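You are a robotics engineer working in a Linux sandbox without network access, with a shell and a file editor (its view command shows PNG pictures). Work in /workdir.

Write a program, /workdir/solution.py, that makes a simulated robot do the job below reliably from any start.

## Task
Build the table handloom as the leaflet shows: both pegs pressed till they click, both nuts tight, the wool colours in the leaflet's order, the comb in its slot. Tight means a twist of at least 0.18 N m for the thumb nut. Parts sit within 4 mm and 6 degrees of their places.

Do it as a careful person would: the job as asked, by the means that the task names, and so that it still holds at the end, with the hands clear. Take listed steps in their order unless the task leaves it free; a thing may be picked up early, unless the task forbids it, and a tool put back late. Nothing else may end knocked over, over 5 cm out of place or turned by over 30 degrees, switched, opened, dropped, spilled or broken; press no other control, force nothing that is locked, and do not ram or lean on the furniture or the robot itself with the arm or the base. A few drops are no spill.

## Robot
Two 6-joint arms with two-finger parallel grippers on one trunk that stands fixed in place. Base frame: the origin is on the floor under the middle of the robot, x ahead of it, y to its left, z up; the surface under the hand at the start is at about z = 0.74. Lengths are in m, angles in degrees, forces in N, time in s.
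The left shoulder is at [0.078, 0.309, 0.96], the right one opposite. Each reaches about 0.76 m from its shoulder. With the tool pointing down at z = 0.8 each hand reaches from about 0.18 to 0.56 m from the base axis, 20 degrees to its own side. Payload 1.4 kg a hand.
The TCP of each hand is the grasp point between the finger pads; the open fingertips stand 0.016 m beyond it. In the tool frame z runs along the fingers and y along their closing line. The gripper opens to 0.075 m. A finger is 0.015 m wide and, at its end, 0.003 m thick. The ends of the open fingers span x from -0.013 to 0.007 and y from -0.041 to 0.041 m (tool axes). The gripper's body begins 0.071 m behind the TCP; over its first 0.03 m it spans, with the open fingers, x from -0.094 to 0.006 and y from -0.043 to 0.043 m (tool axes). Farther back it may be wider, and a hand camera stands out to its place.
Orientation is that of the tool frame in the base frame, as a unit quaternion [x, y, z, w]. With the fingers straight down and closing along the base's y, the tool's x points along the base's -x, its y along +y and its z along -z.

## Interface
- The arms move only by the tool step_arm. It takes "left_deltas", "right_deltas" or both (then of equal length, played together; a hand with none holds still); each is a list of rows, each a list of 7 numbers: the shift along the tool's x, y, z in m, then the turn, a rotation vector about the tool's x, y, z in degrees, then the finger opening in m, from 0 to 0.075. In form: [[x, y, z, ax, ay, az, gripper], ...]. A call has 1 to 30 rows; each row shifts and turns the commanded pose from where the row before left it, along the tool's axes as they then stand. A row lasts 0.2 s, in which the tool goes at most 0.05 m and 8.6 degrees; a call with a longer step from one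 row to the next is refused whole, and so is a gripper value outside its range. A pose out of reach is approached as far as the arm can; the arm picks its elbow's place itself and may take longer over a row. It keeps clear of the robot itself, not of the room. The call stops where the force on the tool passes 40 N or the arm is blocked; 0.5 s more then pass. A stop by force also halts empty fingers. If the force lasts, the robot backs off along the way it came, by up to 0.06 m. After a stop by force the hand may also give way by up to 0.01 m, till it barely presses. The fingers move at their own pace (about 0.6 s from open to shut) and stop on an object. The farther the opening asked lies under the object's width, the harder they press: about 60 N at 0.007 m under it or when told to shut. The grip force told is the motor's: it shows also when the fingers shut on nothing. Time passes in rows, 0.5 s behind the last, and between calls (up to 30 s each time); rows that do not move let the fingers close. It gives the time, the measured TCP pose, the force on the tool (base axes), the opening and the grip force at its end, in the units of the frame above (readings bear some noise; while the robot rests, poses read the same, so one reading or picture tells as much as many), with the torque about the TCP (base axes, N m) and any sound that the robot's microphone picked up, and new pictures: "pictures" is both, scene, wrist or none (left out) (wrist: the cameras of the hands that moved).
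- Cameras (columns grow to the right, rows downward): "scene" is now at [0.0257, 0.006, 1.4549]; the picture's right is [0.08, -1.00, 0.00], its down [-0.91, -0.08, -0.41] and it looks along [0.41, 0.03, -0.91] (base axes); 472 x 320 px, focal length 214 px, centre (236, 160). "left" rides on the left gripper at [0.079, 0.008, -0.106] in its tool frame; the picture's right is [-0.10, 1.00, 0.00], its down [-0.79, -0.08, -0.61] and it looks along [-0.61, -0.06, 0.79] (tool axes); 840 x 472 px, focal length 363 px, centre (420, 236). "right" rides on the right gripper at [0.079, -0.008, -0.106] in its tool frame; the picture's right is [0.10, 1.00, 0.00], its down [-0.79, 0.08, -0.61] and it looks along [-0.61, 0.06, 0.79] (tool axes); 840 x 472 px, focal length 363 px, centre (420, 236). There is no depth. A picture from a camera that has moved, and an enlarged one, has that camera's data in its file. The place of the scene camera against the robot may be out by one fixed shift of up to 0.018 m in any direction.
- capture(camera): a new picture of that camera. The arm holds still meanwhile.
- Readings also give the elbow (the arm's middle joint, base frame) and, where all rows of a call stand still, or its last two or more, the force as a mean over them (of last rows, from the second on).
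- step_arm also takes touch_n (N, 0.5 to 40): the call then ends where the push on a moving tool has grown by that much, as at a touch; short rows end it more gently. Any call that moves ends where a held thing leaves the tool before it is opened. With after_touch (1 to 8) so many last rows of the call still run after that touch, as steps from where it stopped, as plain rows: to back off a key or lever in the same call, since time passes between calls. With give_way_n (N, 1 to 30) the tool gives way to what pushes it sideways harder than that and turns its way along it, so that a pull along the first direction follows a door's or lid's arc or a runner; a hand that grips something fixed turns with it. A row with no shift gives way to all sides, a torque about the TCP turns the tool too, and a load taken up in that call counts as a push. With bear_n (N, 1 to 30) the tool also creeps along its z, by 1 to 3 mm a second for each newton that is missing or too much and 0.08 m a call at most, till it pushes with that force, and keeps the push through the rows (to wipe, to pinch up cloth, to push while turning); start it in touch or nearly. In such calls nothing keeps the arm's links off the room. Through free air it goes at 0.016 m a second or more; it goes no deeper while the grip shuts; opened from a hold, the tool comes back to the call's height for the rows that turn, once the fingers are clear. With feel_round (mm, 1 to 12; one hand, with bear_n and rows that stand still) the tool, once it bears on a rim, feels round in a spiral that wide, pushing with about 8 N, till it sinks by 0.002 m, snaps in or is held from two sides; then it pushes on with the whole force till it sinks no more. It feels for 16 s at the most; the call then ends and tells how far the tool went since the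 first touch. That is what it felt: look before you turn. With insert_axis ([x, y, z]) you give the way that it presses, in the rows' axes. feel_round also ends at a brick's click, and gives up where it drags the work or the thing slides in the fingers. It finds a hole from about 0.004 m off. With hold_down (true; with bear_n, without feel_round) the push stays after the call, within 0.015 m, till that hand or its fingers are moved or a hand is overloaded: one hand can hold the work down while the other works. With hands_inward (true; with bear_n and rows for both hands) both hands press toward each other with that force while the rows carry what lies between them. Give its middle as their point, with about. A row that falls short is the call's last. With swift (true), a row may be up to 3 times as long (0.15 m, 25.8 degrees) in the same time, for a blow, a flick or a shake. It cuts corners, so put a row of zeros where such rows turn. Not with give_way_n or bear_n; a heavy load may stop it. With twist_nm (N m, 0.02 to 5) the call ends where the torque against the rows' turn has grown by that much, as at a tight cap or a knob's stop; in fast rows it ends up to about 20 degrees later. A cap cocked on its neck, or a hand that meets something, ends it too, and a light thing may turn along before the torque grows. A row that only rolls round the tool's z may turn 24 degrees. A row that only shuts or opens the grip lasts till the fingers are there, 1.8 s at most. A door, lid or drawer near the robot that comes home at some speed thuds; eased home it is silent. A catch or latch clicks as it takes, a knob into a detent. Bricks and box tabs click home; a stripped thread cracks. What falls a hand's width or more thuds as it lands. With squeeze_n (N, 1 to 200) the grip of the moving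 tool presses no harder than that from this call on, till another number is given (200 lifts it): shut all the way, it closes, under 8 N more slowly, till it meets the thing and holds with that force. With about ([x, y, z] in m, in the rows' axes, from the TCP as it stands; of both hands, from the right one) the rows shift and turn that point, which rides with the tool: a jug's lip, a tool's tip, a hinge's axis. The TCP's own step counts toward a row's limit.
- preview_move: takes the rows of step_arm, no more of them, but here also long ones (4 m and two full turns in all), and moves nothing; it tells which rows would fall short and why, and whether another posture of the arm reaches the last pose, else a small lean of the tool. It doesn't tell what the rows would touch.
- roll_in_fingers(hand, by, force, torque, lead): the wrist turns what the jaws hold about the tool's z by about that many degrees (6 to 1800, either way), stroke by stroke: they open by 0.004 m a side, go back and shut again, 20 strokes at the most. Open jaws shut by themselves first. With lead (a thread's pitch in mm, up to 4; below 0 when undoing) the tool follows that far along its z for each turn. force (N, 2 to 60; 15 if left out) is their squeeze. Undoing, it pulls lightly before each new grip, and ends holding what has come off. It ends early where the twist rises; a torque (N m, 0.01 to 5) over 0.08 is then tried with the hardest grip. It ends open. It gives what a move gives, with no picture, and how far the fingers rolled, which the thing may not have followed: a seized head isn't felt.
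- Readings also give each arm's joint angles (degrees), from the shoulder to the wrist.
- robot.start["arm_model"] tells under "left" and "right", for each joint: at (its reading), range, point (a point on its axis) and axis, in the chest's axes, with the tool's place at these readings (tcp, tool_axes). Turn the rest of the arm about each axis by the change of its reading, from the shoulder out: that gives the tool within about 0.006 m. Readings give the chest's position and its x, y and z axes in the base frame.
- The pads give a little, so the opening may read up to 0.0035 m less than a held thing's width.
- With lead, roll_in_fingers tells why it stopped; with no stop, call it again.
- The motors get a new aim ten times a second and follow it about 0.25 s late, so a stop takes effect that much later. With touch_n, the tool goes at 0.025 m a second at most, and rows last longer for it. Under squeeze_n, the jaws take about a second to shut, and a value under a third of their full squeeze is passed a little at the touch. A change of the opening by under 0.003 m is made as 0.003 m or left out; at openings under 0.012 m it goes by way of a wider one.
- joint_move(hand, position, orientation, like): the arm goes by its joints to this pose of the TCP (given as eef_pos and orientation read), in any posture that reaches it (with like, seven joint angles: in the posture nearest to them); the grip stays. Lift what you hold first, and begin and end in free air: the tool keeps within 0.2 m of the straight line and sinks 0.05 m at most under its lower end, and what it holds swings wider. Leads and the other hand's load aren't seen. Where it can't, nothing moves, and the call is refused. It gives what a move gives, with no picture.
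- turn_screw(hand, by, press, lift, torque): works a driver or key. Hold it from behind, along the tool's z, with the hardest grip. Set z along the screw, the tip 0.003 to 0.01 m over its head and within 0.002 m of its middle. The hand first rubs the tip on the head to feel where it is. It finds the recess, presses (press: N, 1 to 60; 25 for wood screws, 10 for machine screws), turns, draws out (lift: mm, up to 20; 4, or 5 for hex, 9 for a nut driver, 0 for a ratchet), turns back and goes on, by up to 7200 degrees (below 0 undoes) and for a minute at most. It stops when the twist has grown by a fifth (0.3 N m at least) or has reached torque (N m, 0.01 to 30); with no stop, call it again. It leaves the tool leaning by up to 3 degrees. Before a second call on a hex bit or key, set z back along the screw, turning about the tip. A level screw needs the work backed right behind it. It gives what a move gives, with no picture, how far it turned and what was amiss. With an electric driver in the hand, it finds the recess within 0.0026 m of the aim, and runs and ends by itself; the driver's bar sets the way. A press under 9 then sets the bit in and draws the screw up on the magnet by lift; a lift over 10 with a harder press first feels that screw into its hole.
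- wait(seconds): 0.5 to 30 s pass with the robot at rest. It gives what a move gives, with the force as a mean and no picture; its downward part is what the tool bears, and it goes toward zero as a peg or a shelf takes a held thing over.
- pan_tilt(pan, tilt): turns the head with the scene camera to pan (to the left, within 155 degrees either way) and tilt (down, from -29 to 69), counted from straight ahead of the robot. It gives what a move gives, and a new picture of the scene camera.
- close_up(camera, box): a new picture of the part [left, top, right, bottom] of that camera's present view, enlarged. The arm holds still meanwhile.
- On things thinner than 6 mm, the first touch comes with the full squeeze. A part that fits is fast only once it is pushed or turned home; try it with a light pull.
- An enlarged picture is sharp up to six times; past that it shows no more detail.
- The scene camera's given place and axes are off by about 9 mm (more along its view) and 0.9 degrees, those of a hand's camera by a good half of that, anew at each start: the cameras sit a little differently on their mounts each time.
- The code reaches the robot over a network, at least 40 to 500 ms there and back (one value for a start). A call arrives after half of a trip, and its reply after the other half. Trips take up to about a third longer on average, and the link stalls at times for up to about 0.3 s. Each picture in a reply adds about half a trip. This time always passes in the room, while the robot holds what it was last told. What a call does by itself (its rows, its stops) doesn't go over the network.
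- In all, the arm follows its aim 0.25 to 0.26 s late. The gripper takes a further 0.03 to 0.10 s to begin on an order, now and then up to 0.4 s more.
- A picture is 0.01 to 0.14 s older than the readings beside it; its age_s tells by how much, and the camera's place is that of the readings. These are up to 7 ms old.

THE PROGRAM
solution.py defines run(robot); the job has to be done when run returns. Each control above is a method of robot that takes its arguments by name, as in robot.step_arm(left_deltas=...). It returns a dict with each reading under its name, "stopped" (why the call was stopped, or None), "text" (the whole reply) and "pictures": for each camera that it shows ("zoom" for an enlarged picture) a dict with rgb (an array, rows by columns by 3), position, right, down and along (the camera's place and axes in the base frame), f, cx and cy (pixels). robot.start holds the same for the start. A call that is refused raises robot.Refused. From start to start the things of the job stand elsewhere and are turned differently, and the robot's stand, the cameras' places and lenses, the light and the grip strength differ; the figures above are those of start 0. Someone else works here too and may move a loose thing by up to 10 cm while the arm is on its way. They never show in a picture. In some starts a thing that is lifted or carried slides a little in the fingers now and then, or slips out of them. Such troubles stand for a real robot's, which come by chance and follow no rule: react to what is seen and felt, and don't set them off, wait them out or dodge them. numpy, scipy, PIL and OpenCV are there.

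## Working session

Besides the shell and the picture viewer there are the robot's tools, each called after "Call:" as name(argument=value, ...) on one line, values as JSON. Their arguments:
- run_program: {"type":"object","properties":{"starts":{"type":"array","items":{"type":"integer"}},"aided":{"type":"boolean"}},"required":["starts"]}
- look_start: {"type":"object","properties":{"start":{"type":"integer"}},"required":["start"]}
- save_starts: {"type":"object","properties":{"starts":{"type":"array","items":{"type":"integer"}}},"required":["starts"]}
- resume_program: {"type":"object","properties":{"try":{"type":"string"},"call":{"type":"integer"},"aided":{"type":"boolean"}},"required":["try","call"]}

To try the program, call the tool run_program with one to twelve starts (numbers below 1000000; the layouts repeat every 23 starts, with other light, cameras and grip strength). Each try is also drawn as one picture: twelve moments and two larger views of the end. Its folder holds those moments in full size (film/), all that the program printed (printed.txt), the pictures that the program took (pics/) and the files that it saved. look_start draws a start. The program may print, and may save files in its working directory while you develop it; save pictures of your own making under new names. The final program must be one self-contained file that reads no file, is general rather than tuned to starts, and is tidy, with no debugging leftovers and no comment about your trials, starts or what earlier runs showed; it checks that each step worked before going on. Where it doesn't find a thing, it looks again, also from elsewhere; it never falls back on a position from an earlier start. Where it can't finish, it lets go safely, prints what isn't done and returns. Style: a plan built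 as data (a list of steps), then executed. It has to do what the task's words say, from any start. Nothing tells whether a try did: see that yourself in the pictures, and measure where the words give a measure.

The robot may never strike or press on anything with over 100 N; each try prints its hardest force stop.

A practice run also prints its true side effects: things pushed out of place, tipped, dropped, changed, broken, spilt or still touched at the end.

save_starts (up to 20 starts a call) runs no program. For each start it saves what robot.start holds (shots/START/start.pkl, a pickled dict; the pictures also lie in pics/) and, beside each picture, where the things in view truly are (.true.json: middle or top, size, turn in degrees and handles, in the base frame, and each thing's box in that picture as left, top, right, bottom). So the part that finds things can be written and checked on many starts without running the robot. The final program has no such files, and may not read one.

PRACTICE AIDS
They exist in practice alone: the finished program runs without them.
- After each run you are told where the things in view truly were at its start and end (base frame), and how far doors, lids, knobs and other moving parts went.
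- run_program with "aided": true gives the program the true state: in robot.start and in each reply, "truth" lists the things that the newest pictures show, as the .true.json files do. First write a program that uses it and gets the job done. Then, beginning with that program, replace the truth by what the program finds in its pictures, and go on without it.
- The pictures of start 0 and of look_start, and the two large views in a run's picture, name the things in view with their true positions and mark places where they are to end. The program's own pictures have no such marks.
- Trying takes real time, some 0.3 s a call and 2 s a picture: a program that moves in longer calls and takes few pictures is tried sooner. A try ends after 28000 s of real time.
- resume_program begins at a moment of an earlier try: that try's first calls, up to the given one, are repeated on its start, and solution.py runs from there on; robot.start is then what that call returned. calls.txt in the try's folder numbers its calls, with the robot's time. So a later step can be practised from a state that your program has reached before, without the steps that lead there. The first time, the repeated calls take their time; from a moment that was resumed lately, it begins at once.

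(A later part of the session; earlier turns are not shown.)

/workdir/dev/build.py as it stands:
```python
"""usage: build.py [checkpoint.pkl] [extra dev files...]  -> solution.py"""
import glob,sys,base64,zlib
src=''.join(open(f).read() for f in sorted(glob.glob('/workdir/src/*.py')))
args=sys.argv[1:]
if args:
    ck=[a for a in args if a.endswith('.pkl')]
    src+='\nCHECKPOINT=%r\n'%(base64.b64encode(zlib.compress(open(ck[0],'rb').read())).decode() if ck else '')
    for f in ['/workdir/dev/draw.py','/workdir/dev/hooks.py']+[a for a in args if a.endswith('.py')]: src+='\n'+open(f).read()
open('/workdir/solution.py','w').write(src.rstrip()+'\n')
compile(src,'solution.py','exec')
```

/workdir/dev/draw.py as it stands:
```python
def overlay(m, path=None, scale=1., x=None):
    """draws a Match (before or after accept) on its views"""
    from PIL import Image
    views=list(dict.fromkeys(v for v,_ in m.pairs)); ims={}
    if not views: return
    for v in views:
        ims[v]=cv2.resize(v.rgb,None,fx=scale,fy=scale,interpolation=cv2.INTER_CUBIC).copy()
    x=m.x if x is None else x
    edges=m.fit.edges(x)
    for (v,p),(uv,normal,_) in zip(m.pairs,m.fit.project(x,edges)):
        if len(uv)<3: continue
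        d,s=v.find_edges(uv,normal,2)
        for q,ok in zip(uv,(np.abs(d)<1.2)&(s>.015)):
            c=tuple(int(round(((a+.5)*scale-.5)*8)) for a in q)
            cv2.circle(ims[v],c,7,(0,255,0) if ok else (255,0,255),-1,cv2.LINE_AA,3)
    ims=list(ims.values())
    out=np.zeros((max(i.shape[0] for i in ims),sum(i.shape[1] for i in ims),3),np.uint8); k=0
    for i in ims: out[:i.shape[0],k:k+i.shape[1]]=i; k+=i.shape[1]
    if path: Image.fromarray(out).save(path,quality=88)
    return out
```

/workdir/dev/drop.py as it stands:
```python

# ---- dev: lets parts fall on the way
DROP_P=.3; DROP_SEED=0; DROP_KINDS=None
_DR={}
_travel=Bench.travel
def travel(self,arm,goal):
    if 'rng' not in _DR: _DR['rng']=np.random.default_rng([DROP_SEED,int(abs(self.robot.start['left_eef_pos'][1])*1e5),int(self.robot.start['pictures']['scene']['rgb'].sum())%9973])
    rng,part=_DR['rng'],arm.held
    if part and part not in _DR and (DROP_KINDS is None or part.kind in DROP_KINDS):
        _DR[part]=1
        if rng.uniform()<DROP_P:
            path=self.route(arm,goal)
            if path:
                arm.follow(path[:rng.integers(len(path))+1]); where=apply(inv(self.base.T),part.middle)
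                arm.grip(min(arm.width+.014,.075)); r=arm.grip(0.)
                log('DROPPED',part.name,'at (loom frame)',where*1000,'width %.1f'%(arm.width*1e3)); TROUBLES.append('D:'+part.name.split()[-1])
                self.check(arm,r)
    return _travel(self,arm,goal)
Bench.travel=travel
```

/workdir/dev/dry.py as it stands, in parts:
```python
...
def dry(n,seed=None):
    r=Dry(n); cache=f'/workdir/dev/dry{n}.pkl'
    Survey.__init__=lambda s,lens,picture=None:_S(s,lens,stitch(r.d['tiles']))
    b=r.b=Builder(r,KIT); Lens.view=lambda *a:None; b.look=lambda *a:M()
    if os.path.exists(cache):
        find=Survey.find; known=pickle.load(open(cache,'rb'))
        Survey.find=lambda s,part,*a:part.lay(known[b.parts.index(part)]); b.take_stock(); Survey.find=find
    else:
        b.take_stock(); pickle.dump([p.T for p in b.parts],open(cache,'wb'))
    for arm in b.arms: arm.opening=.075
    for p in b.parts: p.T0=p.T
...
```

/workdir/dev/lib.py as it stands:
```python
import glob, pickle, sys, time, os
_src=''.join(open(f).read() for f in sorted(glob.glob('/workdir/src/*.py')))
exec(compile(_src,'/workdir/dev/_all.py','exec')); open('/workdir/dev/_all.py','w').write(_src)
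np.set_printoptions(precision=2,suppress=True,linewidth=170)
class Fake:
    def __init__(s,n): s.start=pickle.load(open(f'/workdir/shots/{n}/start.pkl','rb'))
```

```bash
cd /workdir && sed -i "s/Survey.__init__=lambda s,lens,picture=None:_S(s,lens,stitch(r.d\['tiles'\]))/Survey.__init__=lambda s,lens,view=None:_S(s,lens,View(stitch(r.d['tiles'])))/" dev/dry.py && (timeout 550 python dev/dry.py 0 > /tmp/d0.txt 2>&1 & timeout 550 python dev/dry.py 1 > /tmp/d1.txt 2>&1; wait); tail -5 /tmp/d0.txt /tmp/d1.txt | cut -c1-900; python dev/build.py dev/full.py
```

```text
tail: option used in invalid context -- 5
```

```bash
cat /tmp/d0.txt /tmp/d1.txt | cut -c1-900
```

```text
0 59s bas:l10 r19 375,17 | upr:l9 r58 @50 w31 | upr:l29 <r 4s 63> <r 3s 43> r74 @10 w31 | peg:r0 @0 w37 | peg:r0 <r 3s 41> @0 w37 | rod:r10 @45 w25 | rod:r10 @45 w25 | rod:r20 @20 w22 | rai:l20 @19 w22 | nut:l39 @39 w22 | nut:10/96 | nut:l9 @9 w25 | nut:9/96 | bob:r39 @40 w25 | bob:r39 @39 w25 | bob:r40 @40 w26 | bob:r39 @40 w26 | bob:r30 @30 w25 | bob:r29 @30 w26 | com:l9 r72 @0 w37
1 72s bas:l0 r29 375,54 | upr:l9 r65 @60 w37 | upr:l29 <r 7s None> r74 @10 w31(13s) | peg:r0 @0 w37 | peg:r0 @0 w37 | rod:r10 <r 4s 58> @45 w25 | rod:r0 @44 w31 | rod:r20 @20 w22 | rai:l20 @19 w22 | nut:l29 @30 w25 | nut:10/96 | nut:l9 @9 w25 | nut:9/96 | bob:r40 @39 w25 | bob:r39 @39 w25 | bob:r40 @40 w26 | bob:r39 @40 w27 | bob:r40 @40 w25 | bob:r29 @30 w26 | com:l0 r78 <r 7s 64> @0 w37(13s)
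```

Call:
run_program(starts=[55,57,53,51,48,70], aided=true)

```text
start 55: the program ran to its end; ended at 2089 s after 1434 calls; force stops 0; side effects: none; picture: runs/041_start55/film.png
truly, at the start (base frame, m): loom base middle [0.542, 0.082, 0.767], turned -87.0 degrees; warp beam middle [0.49, -0.174, 0.757], turned 0.0 degrees; red heddle rod middle [0.49, -0.22, 0.754], turned 0.0 degrees; warp beam middle [0.491, -0.267, 0.757], turned 0.0 degrees; loom upright middle [0.521, 0.462, 0.754], turned -86.0 degrees; loom upright middle [0.521, 0.374, 0.754], turned -86.0 degrees; bobbin rail middle [0.485, 0.277, 0.766], turned 0.0 degrees; red wool bobbin middle [0.596, -0.32, 0.764], turned -90.0 degrees; blue wool bobbin middle [0.436, -0.321, 0.764], turned -90.0 degrees; cream wool bobbin middle [0.516, -0.381, 0.764], turned -90.0 degrees; green wool bobbin middle [0.596, -0.381, 0.764], turned -90.0 degrees; yellow wool bobbin middle [0.436, -0.381, 0.764], turned -90.0 degrees; black wool bobbin middle [0.516, -0.321, 0.764], turned -90.0 degrees; small beating comb middle [0.355, 0.368, 0.755], turned 180.0 degrees; warping peg middle [0.356, -0.321, 0.77], turned -90.0 degrees; thumb nut middle [0.34, 0.471, 0.755], turned -90.0 degrees
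truly, at the end (base frame, m): loom base middle [0.371, 0.01, 0.767], turned -92.0 degrees; warp beam middle [0.379, 0.008, 0.801], turned 88.0 degrees; red heddle rod middle [0.38, 0.009, 0.845], turned 88.0 degrees; warp beam middle [0.379, 0.01, 0.889], turned 88.0 degrees; loom upright middle [0.389, -0.101, 0.843], turned -92.0 degrees; loom upright middle [0.396, 0.119, 0.843], turned -93.0 degrees; bobbin rail middle [0.406, 0.008, 0.932], turned -92.0 degrees; red wool bobbin middle [0.408, 0.076, 0.944], turned -25.0 degrees; blue wool bobbin middle [0.407, 0.048, 0.944], turned -48.0 degrees; cream wool bobbin middle [0.407, 0.021, 0.944], turned -22.0 degrees; green wool bobbin middle [0.405, -0.006, 0.944], turned -3.0 degrees; yellow wool bobbin middle [0.405, -0.033, 0.944], turned 42.0 degrees; black wool bobbin middle [0.403, -0.06, 0.944], turned 42.0 degrees; small beating comb middle [0.309, 0.011, 0.789], turned -92.0 degrees; warping peg middle [0.314, 0.097, 0.8], turned -33.0 degrees; thumb nut middle [0.41, 0.118, 0.935], turned 131.0 degrees
calls 1434 real 1768 troubles []

start 57: the program ran to its end; ended at 2156 s after 1454 calls; force stops 0; side effects: none; picture: runs/041_start57/film.png
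truly, at the start (base frame, m): loom base middle [0.637, 0.07, 0.767], turned -75.0 degrees; warp beam middle [0.503, -0.149, 0.757], turned 3.0 degrees; red heddle rod middle [0.506, -0.196, 0.754], turned 3.0 degrees; warp beam middle [0.509, -0.242, 0.757], turned 3.0 degrees; loom upright middle [0.595, 0.473, 0.754], turned -86.0 degrees; loom upright middle [0.595, 0.384, 0.754], turned -86.0 degrees; bobbin rail middle [0.559, 0.288, 0.766], turned 0.0 degrees; red wool bobbin middle [0.617, -0.29, 0.764], turned -87.0 degrees; blue wool bobbin middle [0.457, -0.299, 0.764], turned -87.0 degrees; cream wool bobbin middle [0.541, -0.355, 0.764], turned -87.0 degrees; green wool bobbin middle [0.621, -0.35, 0.764], turned -87.0 degrees; yellow wool bobbin middle [0.461, -0.359, 0.764], turned -87.0 degrees; black wool bobbin middle [0.537, -0.294, 0.764], turned -87.0 degrees; small beating comb middle [0.429, 0.379, 0.755], turned 180.0 degrees; warping peg middle [0.377, -0.304, 0.77], turned -87.0 degrees; thumb nut middle [0.414, 0.482, 0.755], turned -90.0 degrees
truly, at the end (base frame, m): loom base middle [0.398, 0.035, 0.767], turned -91.0 degrees; warp beam middle [0.407, 0.035, 0.801], turned 89.0 degrees; red heddle rod middle [0.406, 0.037, 0.845], turned 89.0 degrees; warp beam middle [0.407, 0.037, 0.889], turned 89.0 degrees; loom upright middle [0.417, -0.076, 0.843], turned -92.0 degrees; loom upright middle [0.422, 0.144, 0.843], turned -92.0 degrees; bobbin rail middle [0.433, 0.034, 0.932], turned -91.0 degrees; red wool bobbin middle [0.434, 0.101, 0.944], turned -26.0 degrees; blue wool bobbin middle [0.433, 0.074, 0.944], turned 49.0 degrees; cream wool bobbin middle [0.434, 0.048, 0.944], turned 15.0 degrees; green wool bobbin middle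 [0.433, 0.02, 0.944], turned 28.0 degrees; yellow wool bobbin middle [0.433, -0.007, 0.944], turned -30.0 degrees; black wool bobbin middle [0.432, -0.033, 0.944], turned 47.0 degrees; small beating comb middle [0.336, 0.036, 0.79], turned 89.0 degrees; warping peg middle [0.34, 0.121, 0.801], turned 16.0 degrees; thumb nut middle [0.431, -0.076, 0.935], turned 166.0 degrees
calls 1454 real 1868 troubles []

start 53: the program ran to its end; ended at 2046 s after 1406 calls; force stops 0; side effects: none; picture: runs/041_start53/film.png
truly, at the start (base frame, m): loom base middle [0.546, -0.11, 0.767], turned -89.0 degrees; warp beam middle [0.467, -0.317, 0.757], turned 3.0 degrees; red heddle rod middle [0.47, -0.363, 0.754], turned 3.0 degrees; warp beam middle [0.472, -0.41, 0.757], turned 3.0 degrees; loom upright middle [0.571, 0.308, 0.754], turned -103.0 degrees; loom upright middle [0.545, 0.224, 0.754], turned -103.0 degrees; bobbin rail middle [0.482, 0.142, 0.766], turned -17.0 degrees; red wool bobbin middle [0.579, -0.459, 0.764], turned -87.0 degrees; blue wool bobbin middle [0.419, -0.466, 0.764], turned -87.0 degrees; cream wool bobbin middle [0.502, -0.523, 0.764], turned -87.0 degrees; green wool bobbin middle [0.582, -0.519, 0.764], turned -87.0 degrees; yellow wool bobbin middle [0.422, -0.527, 0.764], turned -87.0 degrees; black wool bobbin middle [0.499, -0.462, 0.764], turned -87.0 degrees; small beating comb middle [0.385, 0.267, 0.755], turned 163.0 degrees; warping peg middle [0.34, -0.47, 0.77], turned -87.0 degrees; thumb nut middle [0.401, 0.37, 0.755], turned -107.0 degrees
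truly, at the end (base frame, m): loom base middle [0.375, -0.047, 0.767], turned -89.0 degrees; warp beam middle [0.382, -0.047, 0.801], turned 91.0 degrees; red heddle rod middle [0.383, -0.048, 0.845], turned 91.0 degrees; warp beam middle [0.383, -0.047, 0.889], turned 90.0 degrees; loom upright middle [0.398, -0.156, 0.843], turned -89.0 degrees; loom upright middle [0.395, 0.063, 0.843], turned -90.0 degrees; bobbin rail middle [0.41, -0.046, 0.932], turned -89.0 degrees; red wool bobbin middle [0.409, 0.021, 0.944], turned -8.0 degrees; blue wool bobbin middle [0.41, -0.006, 0.944], turned 112.0 degrees; cream wool bobbin middle [0.41, -0.033, 0.944], turned 22.0 degrees; green wool bobbin middle [0.41, -0.06, 0.944], turned 22.0 degrees; yellow wool bobbin middle [0.411, -0.087, 0.944], turned 22.0 degrees; black wool bobbin middle [0.411, -0.114, 0.944], turned 69.0 degrees; small beating comb middle [0.314, -0.049, 0.789], turned -90.0 degrees; warping peg middle [0.314, 0.037, 0.801], turned 2.0 degrees; thumb nut middle [0.409, 0.063, 0.935], turned -49.0 degrees
calls 1406 real 1729 troubles []

start 51: the program ran to its end; ended at 2096 s after 1508 calls; force stops 0; side effects: none; picture: runs/041_start51/film.png
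truly, at the start (base frame, m): loom base middle [0.599, -0.013, 0.767], turned -93.0 degrees; warp beam middle [0.539, -0.218, 0.757], turned -1.0 degrees; red heddle rod middle [0.538, -0.264, 0.754], turned -1.0 degrees; warp beam middle [0.538, -0.311, 0.757], turned -1.0 degrees; loom upright middle [0.594, 0.419, 0.754], turned -92.0 degrees; loom upright middle [0.585, 0.331, 0.754], turned -92.0 degrees; bobbin rail middle [0.54, 0.239, 0.766], turned -6.0 degrees; red wool bobbin middle [0.642, -0.366, 0.764], turned -91.0 degrees; blue wool bobbin middle [0.482, -0.364, 0.764], turned -91.0 degrees; cream wool bobbin middle [0.561, -0.426, 0.764], turned -91.0 degrees; green wool bobbin middle [0.641, -0.427, 0.764], turned -91.0 degrees; yellow wool bobbin middle [0.481, -0.424, 0.764], turned -91.0 degrees; black wool bobbin middle [0.562, -0.365, 0.764], turned -91.0 degrees; small beating comb middle [0.419, 0.342, 0.755], turned 174.0 degrees; warping peg middle [0.402, -0.363, 0.77], turned -91.0 degrees; thumb nut middle [0.414, 0.446, 0.755], turned -96.0 degrees
truly, at the end (base frame, m): loom base middle [0.4, 0.0, 0.767], turned -89.0 degrees; warp beam middle [0.407, 0.001, 0.801], turned 91.0 degrees; red heddle rod middle [0.407, 0.0, 0.845], turned 91.0 degrees; warp beam middle [0.407, 0.0, 0.889], turned 91.0 degrees; loom upright middle [0.424, -0.109, 0.843], turned -89.0 degrees; loom upright middle [0.419, 0.111, 0.843], turned -89.0 degrees; bobbin rail middle [0.435, 0.0, 0.932], turned -89.0 degrees; red wool bobbin middle [0.433, 0.068, 0.944], turned -6.0 degrees; blue wool bobbin middle [0.434, 0.041, 0.944], turned 70.0 degrees; cream wool bobbin middle [0.435, 0.014, 0.944], turned 67.0 degrees; green wool bobbin middle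 [0.435, -0.013, 0.944], turned 26.0 degrees; yellow wool bobbin middle [0.435, -0.041, 0.944], turned -23.0 degrees; black wool bobbin middle [0.436, -0.067, 0.944], turned -23.0 degrees; small beating comb middle [0.338, -0.002, 0.789], turned -89.0 degrees; warping peg middle [0.338, 0.083, 0.8], turned -31.0 degrees; thumb nut middle [0.432, 0.111, 0.935], turned 145.0 degrees
calls 1508 real 1845 troubles ['79 upright?', '1381 comb?']

start 48: the program ran to its end; ended at 2577 s after 1467 calls; force stops 0; side effects: none; picture: runs/041_start48/film.png
truly, at the start (base frame, m): loom base middle [0.584, -0.017, 0.767], turned -89.0 degrees; warp beam middle [0.476, -0.26, 0.757], turned 5.0 degrees; red heddle rod middle [0.48, -0.306, 0.754], turned 5.0 degrees; warp beam middle [0.483, -0.353, 0.757], turned 5.0 degrees; loom upright middle [0.534, 0.392, 0.754], turned -83.0 degrees; loom upright middle [0.538, 0.303, 0.754], turned -83.0 degrees; bobbin rail middle [0.506, 0.206, 0.766], turned 2.0 degrees; red wool bobbin middle [0.593, -0.398, 0.764], turned -85.0 degrees; blue wool bobbin middle [0.433, -0.411, 0.764], turned -85.0 degrees; cream wool bobbin middle [0.518, -0.465, 0.764], turned -85.0 degrees; green wool bobbin middle [0.598, -0.458, 0.764], turned -85.0 degrees; yellow wool bobbin middle [0.438, -0.471, 0.764], turned -85.0 degrees; black wool bobbin middle [0.513, -0.404, 0.764], turned -85.0 degrees; small beating comb middle [0.373, 0.29, 0.755], turned -178.0 degrees; warping peg middle [0.353, -0.418, 0.77], turned -85.0 degrees; thumb nut middle [0.353, 0.393, 0.755], turned -88.0 degrees
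truly, at the end (base frame, m): loom base middle [0.368, -0.003, 0.767], turned -91.0 degrees; warp beam middle [0.375, -0.002, 0.801], turned 88.0 degrees; red heddle rod middle [0.375, -0.004, 0.845], turned 89.0 degrees; warp beam middle [0.376, -0.002, 0.889], turned 89.0 degrees; loom upright middle [0.386, -0.114, 0.843], turned -92.0 degrees; loom upright middle [0.392, 0.106, 0.843], turned -92.0 degrees; bobbin rail middle [0.403, -0.005, 0.932], turned -92.0 degrees; red wool bobbin middle [0.404, 0.062, 0.944], turned 21.0 degrees; blue wool bobbin middle [0.404, 0.036, 0.944], turned 33.0 degrees; cream wool bobbin middle [0.403, 0.009, 0.944], turned -24.0 degrees; green wool bobbin middle [0.402, -0.018, 0.944], turned 21.0 degrees; yellow wool bobbin middle [0.402, -0.045, 0.944], turned -11.0 degrees; black wool bobbin middle [0.401, -0.073, 0.944], turned 8.0 degrees; small beating comb middle [0.306, -0.001, 0.789], turned -92.0 degrees; warping peg middle [0.31, 0.083, 0.801], turned -10.0 degrees; thumb nut middle [0.405, 0.106, 0.935], turned -178.0 degrees
calls 1467 real 2022 troubles ['465 heddle does not go home', '622 nut?']

start 70: the program ran to its end; ended at 2819 s after 1507 calls; force stops 0; side effects: none; picture: runs/041_start70/film.png
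truly, at the start (base frame, m): loom base middle [0.526, 0.106, 0.767], turned -64.0 degrees; warp beam middle [0.465, -0.117, 0.757], turned -1.0 degrees; red heddle rod middle [0.464, -0.164, 0.754], turned -1.0 degrees; warp beam middle [0.462, -0.21, 0.757], turned -1.0 degrees; loom upright middle [0.551, 0.519, 0.754], turned -87.0 degrees; loom upright middle [0.55, 0.431, 0.754], turned -87.0 degrees; bobbin rail middle [0.513, 0.335, 0.766], turned -1.0 degrees; red wool bobbin middle [0.566, -0.266, 0.764], turned -91.0 degrees; blue wool bobbin middle [0.406, -0.263, 0.764], turned -91.0 degrees; cream wool bobbin middle [0.485, -0.325, 0.764], turned -91.0 degrees; green wool bobbin middle [0.565, -0.327, 0.764], turned -91.0 degrees; yellow wool bobbin middle [0.405, -0.323, 0.764], turned -91.0 degrees; black wool bobbin middle [0.486, -0.265, 0.764], turned -91.0 degrees; small beating comb middle [0.384, 0.427, 0.755], turned 179.0 degrees; warping peg middle [0.326, -0.261, 0.77], turned -91.0 degrees; thumb nut middle [0.37, 0.53, 0.755], turned -91.0 degrees
truly, at the end (base frame, m): loom base middle [0.37, 0.068, 0.767], turned -93.0 degrees; warp beam middle [0.378, 0.067, 0.801], turned 87.0 degrees; red heddle rod middle [0.378, 0.067, 0.845], turned 87.0 degrees; warp beam middle [0.378, 0.067, 0.889], turned 87.0 degrees; loom upright middle [0.386, -0.043, 0.843], turned -94.0 degrees; loom upright middle [0.397, 0.177, 0.843], turned -94.0 degrees; bobbin rail middle [0.405, 0.067, 0.932], turned -93.0 degrees; red wool bobbin middle [0.408, 0.134, 0.944], turned 10.0 degrees; blue wool bobbin middle [0.407, 0.107, 0.944], turned 50.0 degrees; cream wool bobbin middle [0.405, 0.08, 0.944], turned -38.0 degrees; green wool bobbin middle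 [0.404, 0.053, 0.944], turned 40.0 degrees; yellow wool bobbin middle [0.402, 0.026, 0.944], turned 65.0 degrees; black wool bobbin middle [0.401, -0.001, 0.944], turned 37.0 degrees; small beating comb middle [0.308, 0.072, 0.789], turned -93.0 degrees; warping peg middle [0.315, 0.156, 0.8], turned -95.0 degrees; thumb nut middle [0.399, -0.044, 0.935], turned -120.0 degrees
calls 1507 real 2198 troubles ['78 upright?', '783 nut?']
```

```bash
cd /workdir; W=200; for a in "041_start51 72 100" "041_start51 1370 1400" "041_start48 455 480" "041_start48 615 640" "041_start70 74 92" "041_start70 776 800"; do echo "=== $a"; W=210 ./lg $a | head -22; done
```

```text
=== 041_start51 72 100
[75]    pinch left upright tilt 29 width 56.4 of 57.0
[77] look 077 ['left'] OK 0.95 | l:upright=223/0.94
[79]   call 79 step_arm {} | stopped in row 5 (left hand): the held thing left the tool; the commanded pose is now the measured one
[79] !!! TROUBLE Missing('the upright is not where it was') check:1522 <- travel:1516 <- hand_over:1794 <- fetch:1907 <- placing:2018
[94]    examine upright [((493, 366, 753), (0, 1, 0)), ((493, 366, 754), (0, -1, 0)), ((536, 360, 754), (0, 1, 0)), ((653, 342, 754), (0, 1, 0)), ((662, 341, 754), (0, -1, 0)), ((684, 337, 753), (0, -1, 0))]
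[100] look 100 ['left', 'scene'] OK 0.93 | l:base=337/0.96
[100]    examined upright (array([585.4, 338.8, 754.6]), array([ 0., 10.,  0.]))
[100] recovered; unknown: []
=== 041_start51 1370 1400
[1374] look 1374 ['left', 'scene'] OK 0.95 | l:comb=226/0.93 s:comb=207/0.96
[1376] look 1376 ['left'] OK 0.92 | l:comb=229/0.92
[1380]    pinch left comb tilt 0 width 43.4 of 43.5
[1381]   call 1381 step_arm {} | stopped in row 4 (left hand): the held thing left the tool; the commanded pose is now the measured one
[1381] !!! TROUBLE Missing('the comb is not where it was') check:1522 <- pick:1735 <- fetch:1905 <- placing:2018 <- __enter__:141
[1396]    examine comb [((425, 387, 754), (-1, 0, 0))]
=== 041_start48 455 480
[456] look 456 ['left', 'right', 'scene'] OK 0.92 | l:base=82/0.94 l:heddle=135/0.96 r:base=49/0.98 r:heddle=69/0.97
[456]    offset heddle [ 0.4  3.4  8.5  0.7 -0.   0.2]
[460] look 460 ['left', 'right', 'scene'] OK 0.93 | l:base=82/0.94 l:heddle=133/0.97 r:base=49/0.98 r:heddle=69/0.97
[460]    offset heddle [0.1 3.3 8.1 0.9 0.2 0. ]
[464] look 464 ['left', 'right', 'scene'] OK 0.92 | l:base=80/0.94 l:heddle=134/0.96 r:base=49/0.98 r:heddle=69/0.96
[464]    offset heddle [0.1 3.2 7.7 1.1 0.1 0.1]
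[465] !!! TROUBLE Trouble('the heddle does not go home') lower:2000 <- hang_rod:2174 <- carry_out:2339
[470] look 470 ['right', 'scene'] OK 0.95 | r:base=72/1.00 r:heddle=90/0.99 s:base=30/1.00
[473] recovered; unknown: []
[479] look 479 ['left', 'right', 'scene'] OK 0.92 | l:base=84/1.00 l:heddle=145/0.97 r:base=52/1.00 r:heddle=69/0.96 s:base=27/1.00
[479]    offset heddle [-44.5   0.9  49.    0.2   0.1   0.3]
=== 041_start48 615 640
[616] look 616 ['left', 'right', 'scene'] OK 0.88 | l:rail=239/0.86 r:rail=340/0.94 r:upright=22/0.68 s:rail=245/0.92
[616]    confirm ('rail', 0) True [ 0.2  0.9  0.   0.  -1.   0.1]
[616] === checkpoint s11 real 841s cpu 139s
[616] ##### STEP 11 ('set_nut', -1)
[622] look 622 ['left', 'scene'] OK 0.77 | l:base=213/0.77 l:nut=104/0.99 l:nut=79/0.13 s:nut=85/0.98 s:nut=98/0.02
[622] !!! TROUBLE Missing('the nut is not where it was') reach:1699 <- take:1720 <- pick:1734 <- fetch:1905 <- placing:2018
[635]    examine nut [((473, 333, 745), (0, 0, 1)), ((480, 339, 759), (0, 1, 0)), ((481, 335, 759), (0, 1, 0)), ((476, 341, 759), (0, 1, 0)), ((476, 336, 763), (0, 0, -1))]
[640] look 640 ['left', 'scene'] OK 0.92 | l:base=149/0.87
[640]    examined nut (array([473.4, 333.5, 754.6]), array([-0., -0., 10.]))
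[640] recovered; unknown: []
=== 041_start70 74 92
[77]    pinch left upright tilt 10 width 56.3 of 57.0
[78]   call 78 step_arm {} | stopped in row 4 (left hand): the held thing left the tool; the commanded pose is now the measured one
[78] !!! TROUBLE Missing('the upright is not where it was') check:1522 <- pick:1735 <- fetch:1905 <- placing:2018 <- __enter__:141
=== 041_start70 776 800
[779]    pinch left nut tilt 9 width 27.9 of 29.2
[781] look 781 ['left'] OK 0.88 | l:nut=73/0.89
[783]   call 783 step_arm {} | stopped in row 10 (left hand): the held thing left the tool; the commanded pose is now the measured one
[783] !!! TROUBLE Missing('the nut is not where it was') check:1522 <- travel:1516 <- placing:2023 <- __enter__:141 <- set_nut:2187
[800]    examine nut [((600, 366, 759), (0, 1, 0)), ((607, 377, 746), (0, 0, 1)), ((611, 385, 759), (0, 1, 0)), ((616, 377, 759), (0, 1, 0)), ((596, 371, 746), (0, 0, 1)), ((611, 379, 763), (0, 0, -1))]
```

```bash
cd /workdir && W=200 ./lg 041_start48 425 500 | grep -vE '^\[[0-9]+\] look' | head -40; sed -n '/^def rod\|^SHAPES\|heddle/p' src/20_shapes.py | head -20
```

```text
[425]    offset heddle [-48.1   2.8  55.7  -0.3   0.3   0.2]
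[429]    offset heddle [-45.    0.8  50.6  -0.3   0.1  -0.2]
[433]    offset heddle [-32.3  -0.   21.1  -0.3  -0.4  -0.2]
[437]    offset heddle [-0.7 -1.2 18.4 -0.5 -0.1 -0.3]
[443]    offset heddle [ 0.8 -1.3 19.  -0.1 -0.  -0.5]
[451]    offset heddle [-0.3 -0.2 20.5 -0.1 -0.  -0. ]
[456]    offset heddle [ 0.4  3.4  8.5  0.7 -0.   0.2]
[460]    offset heddle [0.1 3.3 8.1 0.9 0.2 0. ]
[464]    offset heddle [0.1 3.2 7.7 1.1 0.1 0.1]
[465] !!! TROUBLE Trouble('the heddle does not go home') lower:2000 <- hang_rod:2174 <- carry_out:2339
[473] recovered; unknown: []
[479]    offset heddle [-44.5   0.9  49.    0.2   0.1   0.3]
[483]    offset heddle [-34.2   3.2  25.3   0.4  -0.3   0.4]
[487]    offset heddle [-33.4   1.2  19.3  -0.2   0.2   0. ]
[491]    offset heddle [-1.7  1.6 19.2 -0.3  0.  -0.3]
[495]    offset heddle [ 0.7  0.6 18.8 -0.2  0.3  0.1]
[500]    offset heddle [ 0.  -1.1  0.3 -0.   0.1  0.3]
def rod_shape(r):
SHAPES = {
    'heddle': rod_shape(.008),
SETTLED = {'upright': (.5, .6), 'rail': (.7, .4), 'beam': (.7, (.2, 3, .2)), 'heddle': (.7, (.2, 3, .2)), 'bobbin': (.4, 0)}
```

```bash
cd /workdir && cat src/20_shapes.py | sed -n 130,242p
```

```text
# The loom's frame: origin under the middle of the base, x to the back, y to the left, z up.
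DECK = .036                      # top of the base
FOOT = .007                      # floor of the mortises
POST = .1662                     # an upright's length without its stud
STUD = .0258                     # the length of the stud on top of it
POST_X, POST_Y = .035, .11       # the mortises' middles
PEG_X, PEG_Y = -.060, .085       # the pins for the pegs
THREAD, PITCH = .006, .001       # how far over the rail a nut meets the thread, and its way for each turn
TIGHT = .18                      # the twist of a tight nut, in N m
SLOT_X, SLOT = -.062, .029       # the comb's slot and its depth
SPINE = .004                     # how far the comb's spine, which is stouter than its teeth, goes into the slot
SEATS = .0497 + .044 * np.arange(3)   # floors of an upright's hooks, over its foot
SEAT_X = -.027                   # middle of a hook, from the middle of the upright
RAIL = .014                      # the rail's thickness
PIN_Y = .027 * (2.5 - np.arange(6))   # the bobbins' pins, from left to right


def base_shape():
    s = Shape(.004).box((-.078, .078), (-.132, .132), (0, DECK))
    s.step = .002
    for k in (-1, 1):
        s.pocket(POST_X + np.array([-.0155, .0155]), k * POST_Y + np.array([-.0084, .0084]), DECK)
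        s.lathe([(.0039, DECK), (.0039, .052), (.0031, .054)], shift(PEG_X, k * PEG_Y))
    return s.pocket(SLOT_X + np.array([-.0056, .0056]), (-.0232, .0232), DECK)


def upright_shape():
    y = (-.008, .008)
    s = Shape().solid(corners((-.015, .015), y, (.005, POST)) + corners((-.0135, .0135), (-.0065, .0065), (0,)))
    for z in SEATS:
        s.box((-.042, -.015), y, (z - .0073, z)).box((-.021, -.015), y, (z, z + .009))
        s.solid(corners((-.042, -.033), y, (z, z + .010)) + corners((-.042, -.0365), y, (z + .0135,)))
    return s.lathe([(.003, POST), (.003, POST + STUD)])


def rail_shape():
    s = Shape().box((-.0117, .0117), (-.099, .099), (0, RAIL))
    for k in (-1, 1):
        s.lathe([(.016, 0), (.016, RAIL)], shift(y=k * POST_Y), .0033)
    for y in PIN_Y:
        s.lathe([(.0029, RAIL), (.0029, .0385), (.002, .04)], shift(y=y))
    return s


def rod_shape(r):
    a, reach = (np.arange(8) + .5) * np.pi / 4, r / np.cos(np.pi / 8)
    s = Shape().solid([(reach * np.cos(b), y, reach * np.sin(b)) for b in a for y in (-.1, .1)])
    for k in (-1, 1):
        s.lathe([(.005, .1), (.005, .1248)], turn('x', 90 * k))
    return s


def peg_shape():
    s = Shape(.002).lathe([(.011, 0), (.011, .02), (.0077, .026), (.0077, .038), (.011, .042), (.011, .046), (.006, .049)])
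    return s.ring(SAME, .011, .02, (1, 0), (.88, .48)).ring(SAME, .0077, .026, (1, 0), (1, 0))


def comb_shape(teeth):
    s = Shape(.005 if len(teeth) > 1 else .002)
    for y in teeth:
        s.box((-.004, .004), y, (0, .0264))
    s.step = .002
    s.box((-.0047, .0047), (-.0216, .0216), (.0264, .0358))
    s.sharp, rounding = len(s.edges), .0036 * unit([way for way in corners(*[(-1, 0, 1)] * 3) if any(way)])
    return s.solid([p + way for p in corners((-.0054, .0054), (-.0053, .0053), (.0394, .0814)) for way in rounding])


SHAPES = {
    'base': base_shape(),
    'upright': upright_shape(),
    'rail': rail_shape(),
    'beam': rod_shape(.0115),
    'heddle': rod_shape(.008),
    'comb': comb_shape([(y - .0015, y + .0015) for y in np.linspace(-.0205, .0205, 8)]),
    'nut': Shape(.002).lathe([(.011, 0), (.011, .0059), (.0146, .0059), (.0146, .018)], bore=.00325),
    'peg': peg_shape(),
    'bobbin': Shape(.002).lathe([(.0114, 0), (.0114, .0032), (.0109, .0032), (.0109, .0328), (.0114, .0328), (.0114, .036)],
                                bore=.0034),
}
SMALL = ('nut', 'peg', 'bobbin')
# How far fitted parts may still wobble, in mm and degrees.
SETTLED = {'upright': (.5, .6), 'rail': (.7, .4), 'beam': (.7, (.2, 3, .2)), 'heddle': (.7, (.2, 3, .2)), 'bobbin': (.4, 0)}
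FROM_AFAR = dict(SHAPES, comb=comb_shape([(-.022, .022)]))


def finger_outline(width):
    """The edges of the fingers as the hand's own camera sees them, in the tool's frame."""
    s = Shape(.002)
    eye = unit((.079, 0, -.106))
    for k in (-1, 1):
        V = np.array([(7.6, 1.9, 13), (7.7, 6.6, -13.9), (8.5, 24.6, -59), (5.5, 0, 15.4), (-7.8, -.2, 13.1), (-43.7, 1.1, -32.3)])
        V = (V / 1000 + (0, width / 2, 0)) * (1, k, 1)
        for a, b in ((0, 1), (1, 2), (3, 4), (4, 5), (0, 3)):
            s.line(V[a], V[b], eye, -eye)
    return s


def gripper_shape(width, camera):
    """The fingers and the gripper's body in the tool's frame; with the camera, also all that lies behind them."""
    s = Shape()
    sections = [((-.008, .007), .0025, .0155), ((-.030, .008), .007, -.014), ((-.070, .0085), .025, -.059), ((-.094, .0085), .029, -.071)]
    for k in (-1, 1):
        rims = [corners(x, (k * width / 2, k * (width / 2 + thick)), (z,)) for x, thick, z in sections]
        for a, b in zip(rims, rims[1:]):
            s.solid(a + b, False)
    s.box((-.094, .0085), (-.045, .045), (-.101, -.061), False)
    if camera:
        s.box((-.082, -.006), (-.038, .038), (-.21, -.101), False)
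        s.box((-.01, .08), (-.012, .012), (-.135, -.108), False).box((.064, .108), (-.024, .024), (-.138, -.092), False)
    return s
```

```bash
cd /workdir && python dev/build.py dev/full.py dev/drop.py && df -h . | tail -1
```

```text
/dev/vda        252G   26G   56G  32% /
```

Call:
run_program(starts=[69,72,73,75,77,79], aided=true)

```text
start 69: the program ran to its end; ended at 2279 s after 1623 calls; force stops 0; side effects: none; picture: runs/042_start69/film.png
truly, at the start (base frame, m): loom base middle [0.548, 0.055, 0.767], turned -99.0 degrees; warp beam middle [0.501, -0.165, 0.757], turned -1.0 degrees; red heddle rod middle [0.501, -0.212, 0.754], turned -1.0 degrees; warp beam middle [0.5, -0.258, 0.757], turned -1.0 degrees; loom upright middle [0.547, 0.465, 0.754], turned -93.0 degrees; loom upright middle [0.537, 0.377, 0.754], turned -93.0 degrees; bobbin rail middle [0.489, 0.286, 0.766], turned -7.0 degrees; red wool bobbin middle [0.604, -0.314, 0.764], turned -91.0 degrees; blue wool bobbin middle [0.444, -0.311, 0.764], turned -91.0 degrees; cream wool bobbin middle [0.523, -0.373, 0.764], turned -91.0 degrees; green wool bobbin middle [0.603, -0.374, 0.764], turned -91.0 degrees; yellow wool bobbin middle [0.443, -0.372, 0.764], turned -91.0 degrees; black wool bobbin middle [0.524, -0.312, 0.764], turned -91.0 degrees; small beating comb middle [0.371, 0.392, 0.755], turned 173.0 degrees; warping peg middle [0.364, -0.31, 0.77], turned -91.0 degrees; thumb nut middle [0.369, 0.496, 0.755], turned -97.0 degrees
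truly, at the end (base frame, m): loom base middle [0.379, 0.022, 0.767], turned -92.0 degrees; warp beam middle [0.386, 0.023, 0.801], turned -91.0 degrees; red heddle rod middle [0.386, 0.021, 0.845], turned 89.0 degrees; warp beam middle [0.386, 0.023, 0.889], turned 89.0 degrees; loom upright middle [0.397, -0.088, 0.843], turned -92.0 degrees; loom upright middle [0.403, 0.132, 0.843], turned -92.0 degrees; bobbin rail middle [0.414, 0.02, 0.932], turned -92.0 degrees; red wool bobbin middle [0.416, 0.088, 0.944], turned -23.0 degrees; blue wool bobbin middle [0.415, 0.061, 0.944], turned 66.0 degrees; cream wool bobbin middle [0.414, 0.033, 0.944], turned 66.0 degrees; green wool bobbin middle [0.414, 0.007, 0.944], turned 21.0 degrees; yellow wool bobbin middle [0.413, -0.02, 0.944], turned -24.0 degrees; black wool bobbin middle [0.412, -0.047, 0.944], turned 42.0 degrees; small beating comb middle [0.317, 0.023, 0.789], turned -91.0 degrees; warping peg middle [0.321, 0.109, 0.801], turned -17.0 degrees; thumb nut middle [0.416, 0.131, 0.935], turned 51.0 degrees
calls 1623 real 1843 troubles ['D:peg', '339 peg?', 'D:beam', '430 beam?', '465 beam?', 'D:bobbin', '1107 red bobbin?', 'D:bobbin', '1245 cream bobbin?']

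start 72: the program ran to its end; ended at 875 s after 608 calls; force stops 0; side effects: none; picture: runs/042_start72/film.png
truly, at the start (base frame, m): loom base middle [0.61, 0.033, 0.767], turned -93.0 degrees; warp beam middle [0.507, -0.206, 0.757], turned 2.0 degrees; red heddle rod middle [0.509, -0.252, 0.754], turned 2.0 degrees; warp beam middle [0.511, -0.299, 0.757], turned 2.0 degrees; loom upright middle [0.576, 0.426, 0.754], turned -88.0 degrees; loom upright middle [0.574, 0.338, 0.754], turned -88.0 degrees; bobbin rail middle [0.535, 0.243, 0.766], turned -2.0 degrees; red wool bobbin middle [0.618, -0.348, 0.764], turned -88.0 degrees; blue wool bobbin middle [0.458, -0.355, 0.764], turned -88.0 degrees; cream wool bobbin middle [0.54, -0.412, 0.764], turned -88.0 degrees; green wool bobbin middle [0.62, -0.408, 0.764], turned -88.0 degrees; yellow wool bobbin middle [0.46, -0.415, 0.764], turned -88.0 degrees; black wool bobbin middle [0.538, -0.351, 0.764], turned -88.0 degrees; small beating comb middle [0.407, 0.337, 0.755], turned 178.0 degrees; warping peg middle [0.378, -0.358, 0.77], turned -88.0 degrees; thumb nut middle [0.396, 0.44, 0.755], turned -92.0 degrees
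truly, at the end (base frame, m): loom base middle [0.399, 0.006, 0.767], turned -90.0 degrees; warp beam middle [0.405, 0.006, 0.801], turned 91.0 degrees; red heddle rod middle [0.405, 0.004, 0.845], turned 90.0 degrees; warp beam middle [0.366, 0.004, 0.787], turned 90.0 degrees; loom upright middle [0.42, -0.104, 0.843], turned -89.0 degrees; loom upright middle [0.418, 0.117, 0.843], turned -90.0 degrees; bobbin rail middle [0.535, 0.243, 0.766], turned -2.0 degrees; red wool bobbin middle [0.618, -0.348, 0.764], turned -88.0 degrees; blue wool bobbin middle [0.458, -0.355, 0.764], turned -88.0 degrees; cream wool bobbin middle [0.54, -0.412, 0.764], turned -88.0 degrees; green wool bobbin middle [0.62, -0.408, 0.764], turned -88.0 degrees; yellow wool bobbin middle [0.46, -0.415, 0.764], turned -88.0 degrees; black wool bobbin middle [0.538, -0.351, 0.764], turned -88.0 degrees; small beating comb middle [0.407, 0.337, 0.755], turned 178.0 degrees; warping peg middle [0.338, 0.091, 0.801], turned -12.0 degrees; thumb nut middle [0.396, 0.44, 0.755], turned -92.0 degrees
Stopped at 9 ('hang_rod', 'beam', 2) no hand can bring the beam to its place
calls 608 real 717 troubles ['D:beam', '520 beam?', '543 no hand can bring beam to its place', '556 no hand can bring beam to its place', '566 no hand can bring beam to its place', '576 no hand can bring beam to its place', '586 no hand can bring beam to its place', '596 no hand can bring beam to its place']

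start 73: the program ran to its end; ended at 1124 s after 566 calls; force stops 0; side effects: none; picture: runs/042_start73/film.png
truly, at the start (base frame, m): loom base middle [0.582, 0.041, 0.767], turned -84.0 degrees; warp beam middle [0.483, -0.166, 0.757], turned 2.0 degrees; red heddle rod middle [0.484, -0.212, 0.754], turned 2.0 degrees; warp beam middle [0.486, -0.259, 0.757], turned 2.0 degrees; loom upright middle [0.549, 0.469, 0.754], turned -99.0 degrees; loom upright middle [0.529, 0.383, 0.754], turned -99.0 degrees; bobbin rail middle [0.473, 0.297, 0.766], turned -13.0 degrees; red wool bobbin middle [0.593, -0.308, 0.764], turned -88.0 degrees; blue wool bobbin middle [0.434, -0.315, 0.764], turned -88.0 degrees; cream wool bobbin middle [0.516, -0.372, 0.764], turned -88.0 degrees; green wool bobbin middle [0.596, -0.369, 0.764], turned -88.0 degrees; yellow wool bobbin middle [0.436, -0.375, 0.764], turned -88.0 degrees; black wool bobbin middle [0.513, -0.311, 0.764], turned -88.0 degrees; small beating comb middle [0.366, 0.415, 0.755], turned 167.0 degrees; warping peg middle [0.354, -0.318, 0.77], turned -88.0 degrees; thumb nut middle [0.374, 0.518, 0.755], turned -103.0 degrees
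truly, at the end (base frame, m): loom base middle [0.378, 0.019, 0.767], turned -89.0 degrees; warp beam middle [0.483, -0.166, 0.757], turned 2.0 degrees; red heddle rod middle [0.484, -0.212, 0.754], turned 2.0 degrees; warp beam middle [0.486, -0.259, 0.757], turned 2.0 degrees; loom upright middle [0.401, -0.09, 0.843], turned -89.0 degrees; loom upright middle [0.398, 0.13, 0.843], turned -89.0 degrees; bobbin rail middle [0.473, 0.297, 0.766], turned -13.0 degrees; red wool bobbin middle [0.593, -0.308, 0.764], turned -88.0 degrees; blue wool bobbin middle [0.434, -0.315, 0.764], turned -88.0 degrees; cream wool bobbin middle [0.516, -0.372, 0.764], turned -88.0 degrees; green wool bobbin middle [0.596, -0.369, 0.764], turned -88.0 degrees; yellow wool bobbin middle [0.436, -0.375, 0.764], turned -88.0 degrees; black wool bobbin middle [0.513, -0.311, 0.764], turned -88.0 degrees; small beating comb middle [0.366, 0.415, 0.755], turned 167.0 degrees; warping peg middle [0.316, 0.103, 0.801], turned -27.0 degrees; thumb nut middle [0.374, 0.518, 0.755], turned -103.0 degrees
Stopped at 6 ('press_peg', -1) no hand can bring the peg to its place
calls 566 real 984 troubles ['D:upright', '83 upright?', '126 upright has been moved', 'D:peg', '414 peg?', '493 fingers have not got peg', '519 fingers have not got peg', '532 no hand can bring peg to its place', '540 no hand can bring peg to its place', '548 no hand can bring peg to its place', '556 no hand can bring peg to its place']

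start 75: the program ran to its end; ended at 2670 s after 1627 calls; force stops 0; side effects: none; picture: runs/042_start75/film.png
truly, at the start (base frame, m): loom base middle [0.592, 0.119, 0.767], turned -83.0 degrees; warp beam middle [0.471, -0.103, 0.757], turned 2.0 degrees; red heddle rod middle [0.473, -0.15, 0.754], turned 2.0 degrees; warp beam middle [0.474, -0.196, 0.757], turned 2.0 degrees; loom upright middle [0.535, 0.531, 0.754], turned -94.0 degrees; loom upright middle [0.522, 0.444, 0.754], turned -94.0 degrees; bobbin rail middle [0.472, 0.354, 0.766], turned -8.0 degrees; red wool bobbin middle [0.581, -0.247, 0.764], turned -88.0 degrees; blue wool bobbin middle [0.421, -0.252, 0.764], turned -88.0 degrees; cream wool bobbin middle [0.503, -0.31, 0.764], turned -88.0 degrees; green wool bobbin middle [0.583, -0.307, 0.764], turned -88.0 degrees; yellow wool bobbin middle [0.423, -0.312, 0.764], turned -88.0 degrees; black wool bobbin middle [0.501, -0.249, 0.764], turned -88.0 degrees; small beating comb middle [0.357, 0.462, 0.755], turned 172.0 degrees; warping peg middle [0.341, -0.254, 0.77], turned -88.0 degrees; thumb nut middle [0.357, 0.566, 0.755], turned -98.0 degrees
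truly, at the end (base frame, m): loom base middle [0.373, 0.082, 0.767], turned -90.0 degrees; warp beam middle [0.381, 0.083, 0.801], turned 90.0 degrees; red heddle rod middle [0.382, 0.083, 0.845], turned 90.0 degrees; warp beam middle [0.381, 0.082, 0.889], turned 90.0 degrees; loom upright middle [0.394, -0.028, 0.843], turned -90.0 degrees; loom upright middle [0.395, 0.192, 0.843], turned -91.0 degrees; bobbin rail middle [0.408, 0.082, 0.932], turned -90.0 degrees; red wool bobbin middle [0.408, 0.15, 0.944], turned 2.0 degrees; blue wool bobbin middle [0.408, 0.122, 0.944], turned 32.0 degrees; cream wool bobbin middle [0.408, 0.095, 0.944], turned 32.0 degrees; green wool bobbin middle [0.408, 0.068, 0.944], turned 47.0 degrees; yellow wool bobbin middle [0.408, 0.041, 0.944], turned 69.0 degrees; black wool bobbin middle [0.408, 0.015, 0.944], turned 3.0 degrees; small beating comb middle [0.311, 0.082, 0.79], turned 90.0 degrees; warping peg middle [0.313, 0.167, 0.8], turned -87.0 degrees; thumb nut middle [0.408, 0.192, 0.935], turned -127.0 degrees
calls 1627 real 1969 troubles ['D:peg', '358 peg?', 'D:heddle', '528 heddle?', 'D:beam', '628 beam?', 'D:comb', '1514 comb?']

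start 77: the program ran to its end; ended at 1691 s after 982 calls; force stops 0; side effects: none; picture: runs/042_start77/film.png
truly, at the start (base frame, m): loom base middle [0.563, 0.118, 0.767], turned -74.0 degrees; warp beam middle [0.481, -0.114, 0.757], turned 11.0 degrees; red heddle rod middle [0.49, -0.16, 0.754], turned 11.0 degrees; warp beam middle [0.499, -0.206, 0.757], turned 11.0 degrees; loom upright middle [0.528, 0.532, 0.754], turned -82.0 degrees; loom upright middle [0.534, 0.444, 0.754], turned -82.0 degrees; bobbin rail middle [0.506, 0.345, 0.766], turned 4.0 degrees; red wool bobbin middle [0.612, -0.239, 0.764], turned -79.0 degrees; blue wool bobbin middle [0.455, -0.269, 0.764], turned -79.0 degrees; cream wool bobbin middle [0.545, -0.313, 0.764], turned -79.0 degrees; green wool bobbin middle [0.623, -0.298, 0.764], turned -79.0 degrees; yellow wool bobbin middle [0.466, -0.328, 0.764], turned -79.0 degrees; black wool bobbin middle [0.533, -0.254, 0.764], turned -79.0 degrees; small beating comb middle [0.369, 0.425, 0.755], turned -176.0 degrees; warping peg middle [0.376, -0.284, 0.77], turned -79.0 degrees; thumb nut middle [0.347, 0.527, 0.755], turned -86.0 degrees
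truly, at the end (base frame, m): loom base middle [0.381, 0.071, 0.767], turned -91.0 degrees; warp beam middle [0.389, 0.071, 0.801], turned 89.0 degrees; red heddle rod middle [0.385, -0.065, 0.863], turned 91.0 degrees; warp beam middle [0.499, -0.206, 0.757], turned 11.0 degrees; loom upright middle [0.4, -0.038, 0.843], turned -91.0 degrees; loom upright middle [0.403, 0.181, 0.843], turned -91.0 degrees; bobbin rail middle [0.523, 0.393, 0.766], turned 3.0 degrees; red wool bobbin middle [0.612, -0.239, 0.764], turned -79.0 degrees; blue wool bobbin middle [0.455, -0.269, 0.764], turned -79.0 degrees; cream wool bobbin middle [0.545, -0.313, 0.764], turned -79.0 degrees; green wool bobbin middle [0.623, -0.298, 0.764], turned -79.0 degrees; yellow wool bobbin middle [0.466, -0.328, 0.764], turned -79.0 degrees; black wool bobbin middle [0.533, -0.254, 0.764], turned -79.0 degrees; small beating comb middle [0.369, 0.425, 0.755], turned -176.0 degrees; warping peg middle [0.322, 0.156, 0.801], turned 86.0 degrees; thumb nut middle [0.347, 0.527, 0.755], turned -86.0 degrees
Stopped at 8 ('hang_rod', 'heddle', 1) the heddle is not where it was
calls 982 real 1199 troubles ['154 rail?', 'D:heddle', '471 heddle?', '553 heddle?', '624 heddle?', '704 heddle?', '775 heddle?', '835 heddle?', '899 heddle?']

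start 79: the program ran to its end; ended at 3169 s after 990 calls; force stops 0; side effects: none; picture: runs/042_start79/film.png
truly, at the start (base frame, m): loom base middle [0.558, 0.05, 0.767], turned -74.0 degrees; warp beam middle [0.487, -0.175, 0.757], turned 4.0 degrees; red heddle rod middle [0.49, -0.221, 0.754], turned 4.0 degrees; warp beam middle [0.493, -0.268, 0.757], turned 4.0 degrees; loom upright middle [0.522, 0.456, 0.754], turned -83.0 degrees; loom upright middle [0.527, 0.368, 0.754], turned -83.0 degrees; bobbin rail middle [0.496, 0.27, 0.766], turned 3.0 degrees; red wool bobbin middle [0.602, -0.314, 0.764], turned -86.0 degrees; blue wool bobbin middle [0.442, -0.325, 0.764], turned -86.0 degrees; cream wool bobbin middle [0.526, -0.38, 0.764], turned -86.0 degrees; green wool bobbin middle [0.606, -0.375, 0.764], turned -86.0 degrees; yellow wool bobbin middle [0.446, -0.385, 0.764], turned -86.0 degrees; black wool bobbin middle [0.522, -0.32, 0.764], turned -86.0 degrees; small beating comb middle [0.361, 0.353, 0.755], turned -177.0 degrees; warping peg middle [0.362, -0.33, 0.77], turned -86.0 degrees; thumb nut middle [0.34, 0.455, 0.755], turned -87.0 degrees
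truly, at the end (base frame, m): loom base middle [0.378, 0.01, 0.767], turned -90.0 degrees; warp beam middle [0.487, -0.175, 0.757], turned 4.0 degrees; red heddle rod middle [0.49, -0.221, 0.754], turned 4.0 degrees; warp beam middle [0.493, -0.268, 0.757], turned 4.0 degrees; loom upright middle [0.399, 0.12, 0.843], turned -90.0 degrees; loom upright middle [0.653, 0.154, 0.748], turned -55.0 degrees; bobbin rail middle [0.496, 0.27, 0.766], turned 3.0 degrees; red wool bobbin middle [0.602, -0.314, 0.764], turned -86.0 degrees; blue wool bobbin middle [0.442, -0.325, 0.764], turned -86.0 degrees; cream wool bobbin middle [0.526, -0.38, 0.764], turned -86.0 degrees; green wool bobbin middle [0.606, -0.375, 0.764], turned -86.0 degrees; yellow wool bobbin middle [0.446, -0.385, 0.764], turned -86.0 degrees; black wool bobbin middle [0.522, -0.32, 0.764], turned -86.0 degrees; small beating comb middle [0.361, 0.353, 0.755], turned -177.0 degrees; warping peg middle [0.362, -0.33, 0.77], turned -86.0 degrees; thumb nut middle [0.34, 0.455, 0.755], turned -87.0 degrees
Stopped at 4 ('stand_upright', -1) the upright is not where it was
calls 990 real 2702 troubles ['35 base?', 'D:upright', '97 upright?', '301 upright?', '406 upright?', '502 upright?', '604 upright?', '706 upright?', '803 upright?', '894 upright?']
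```

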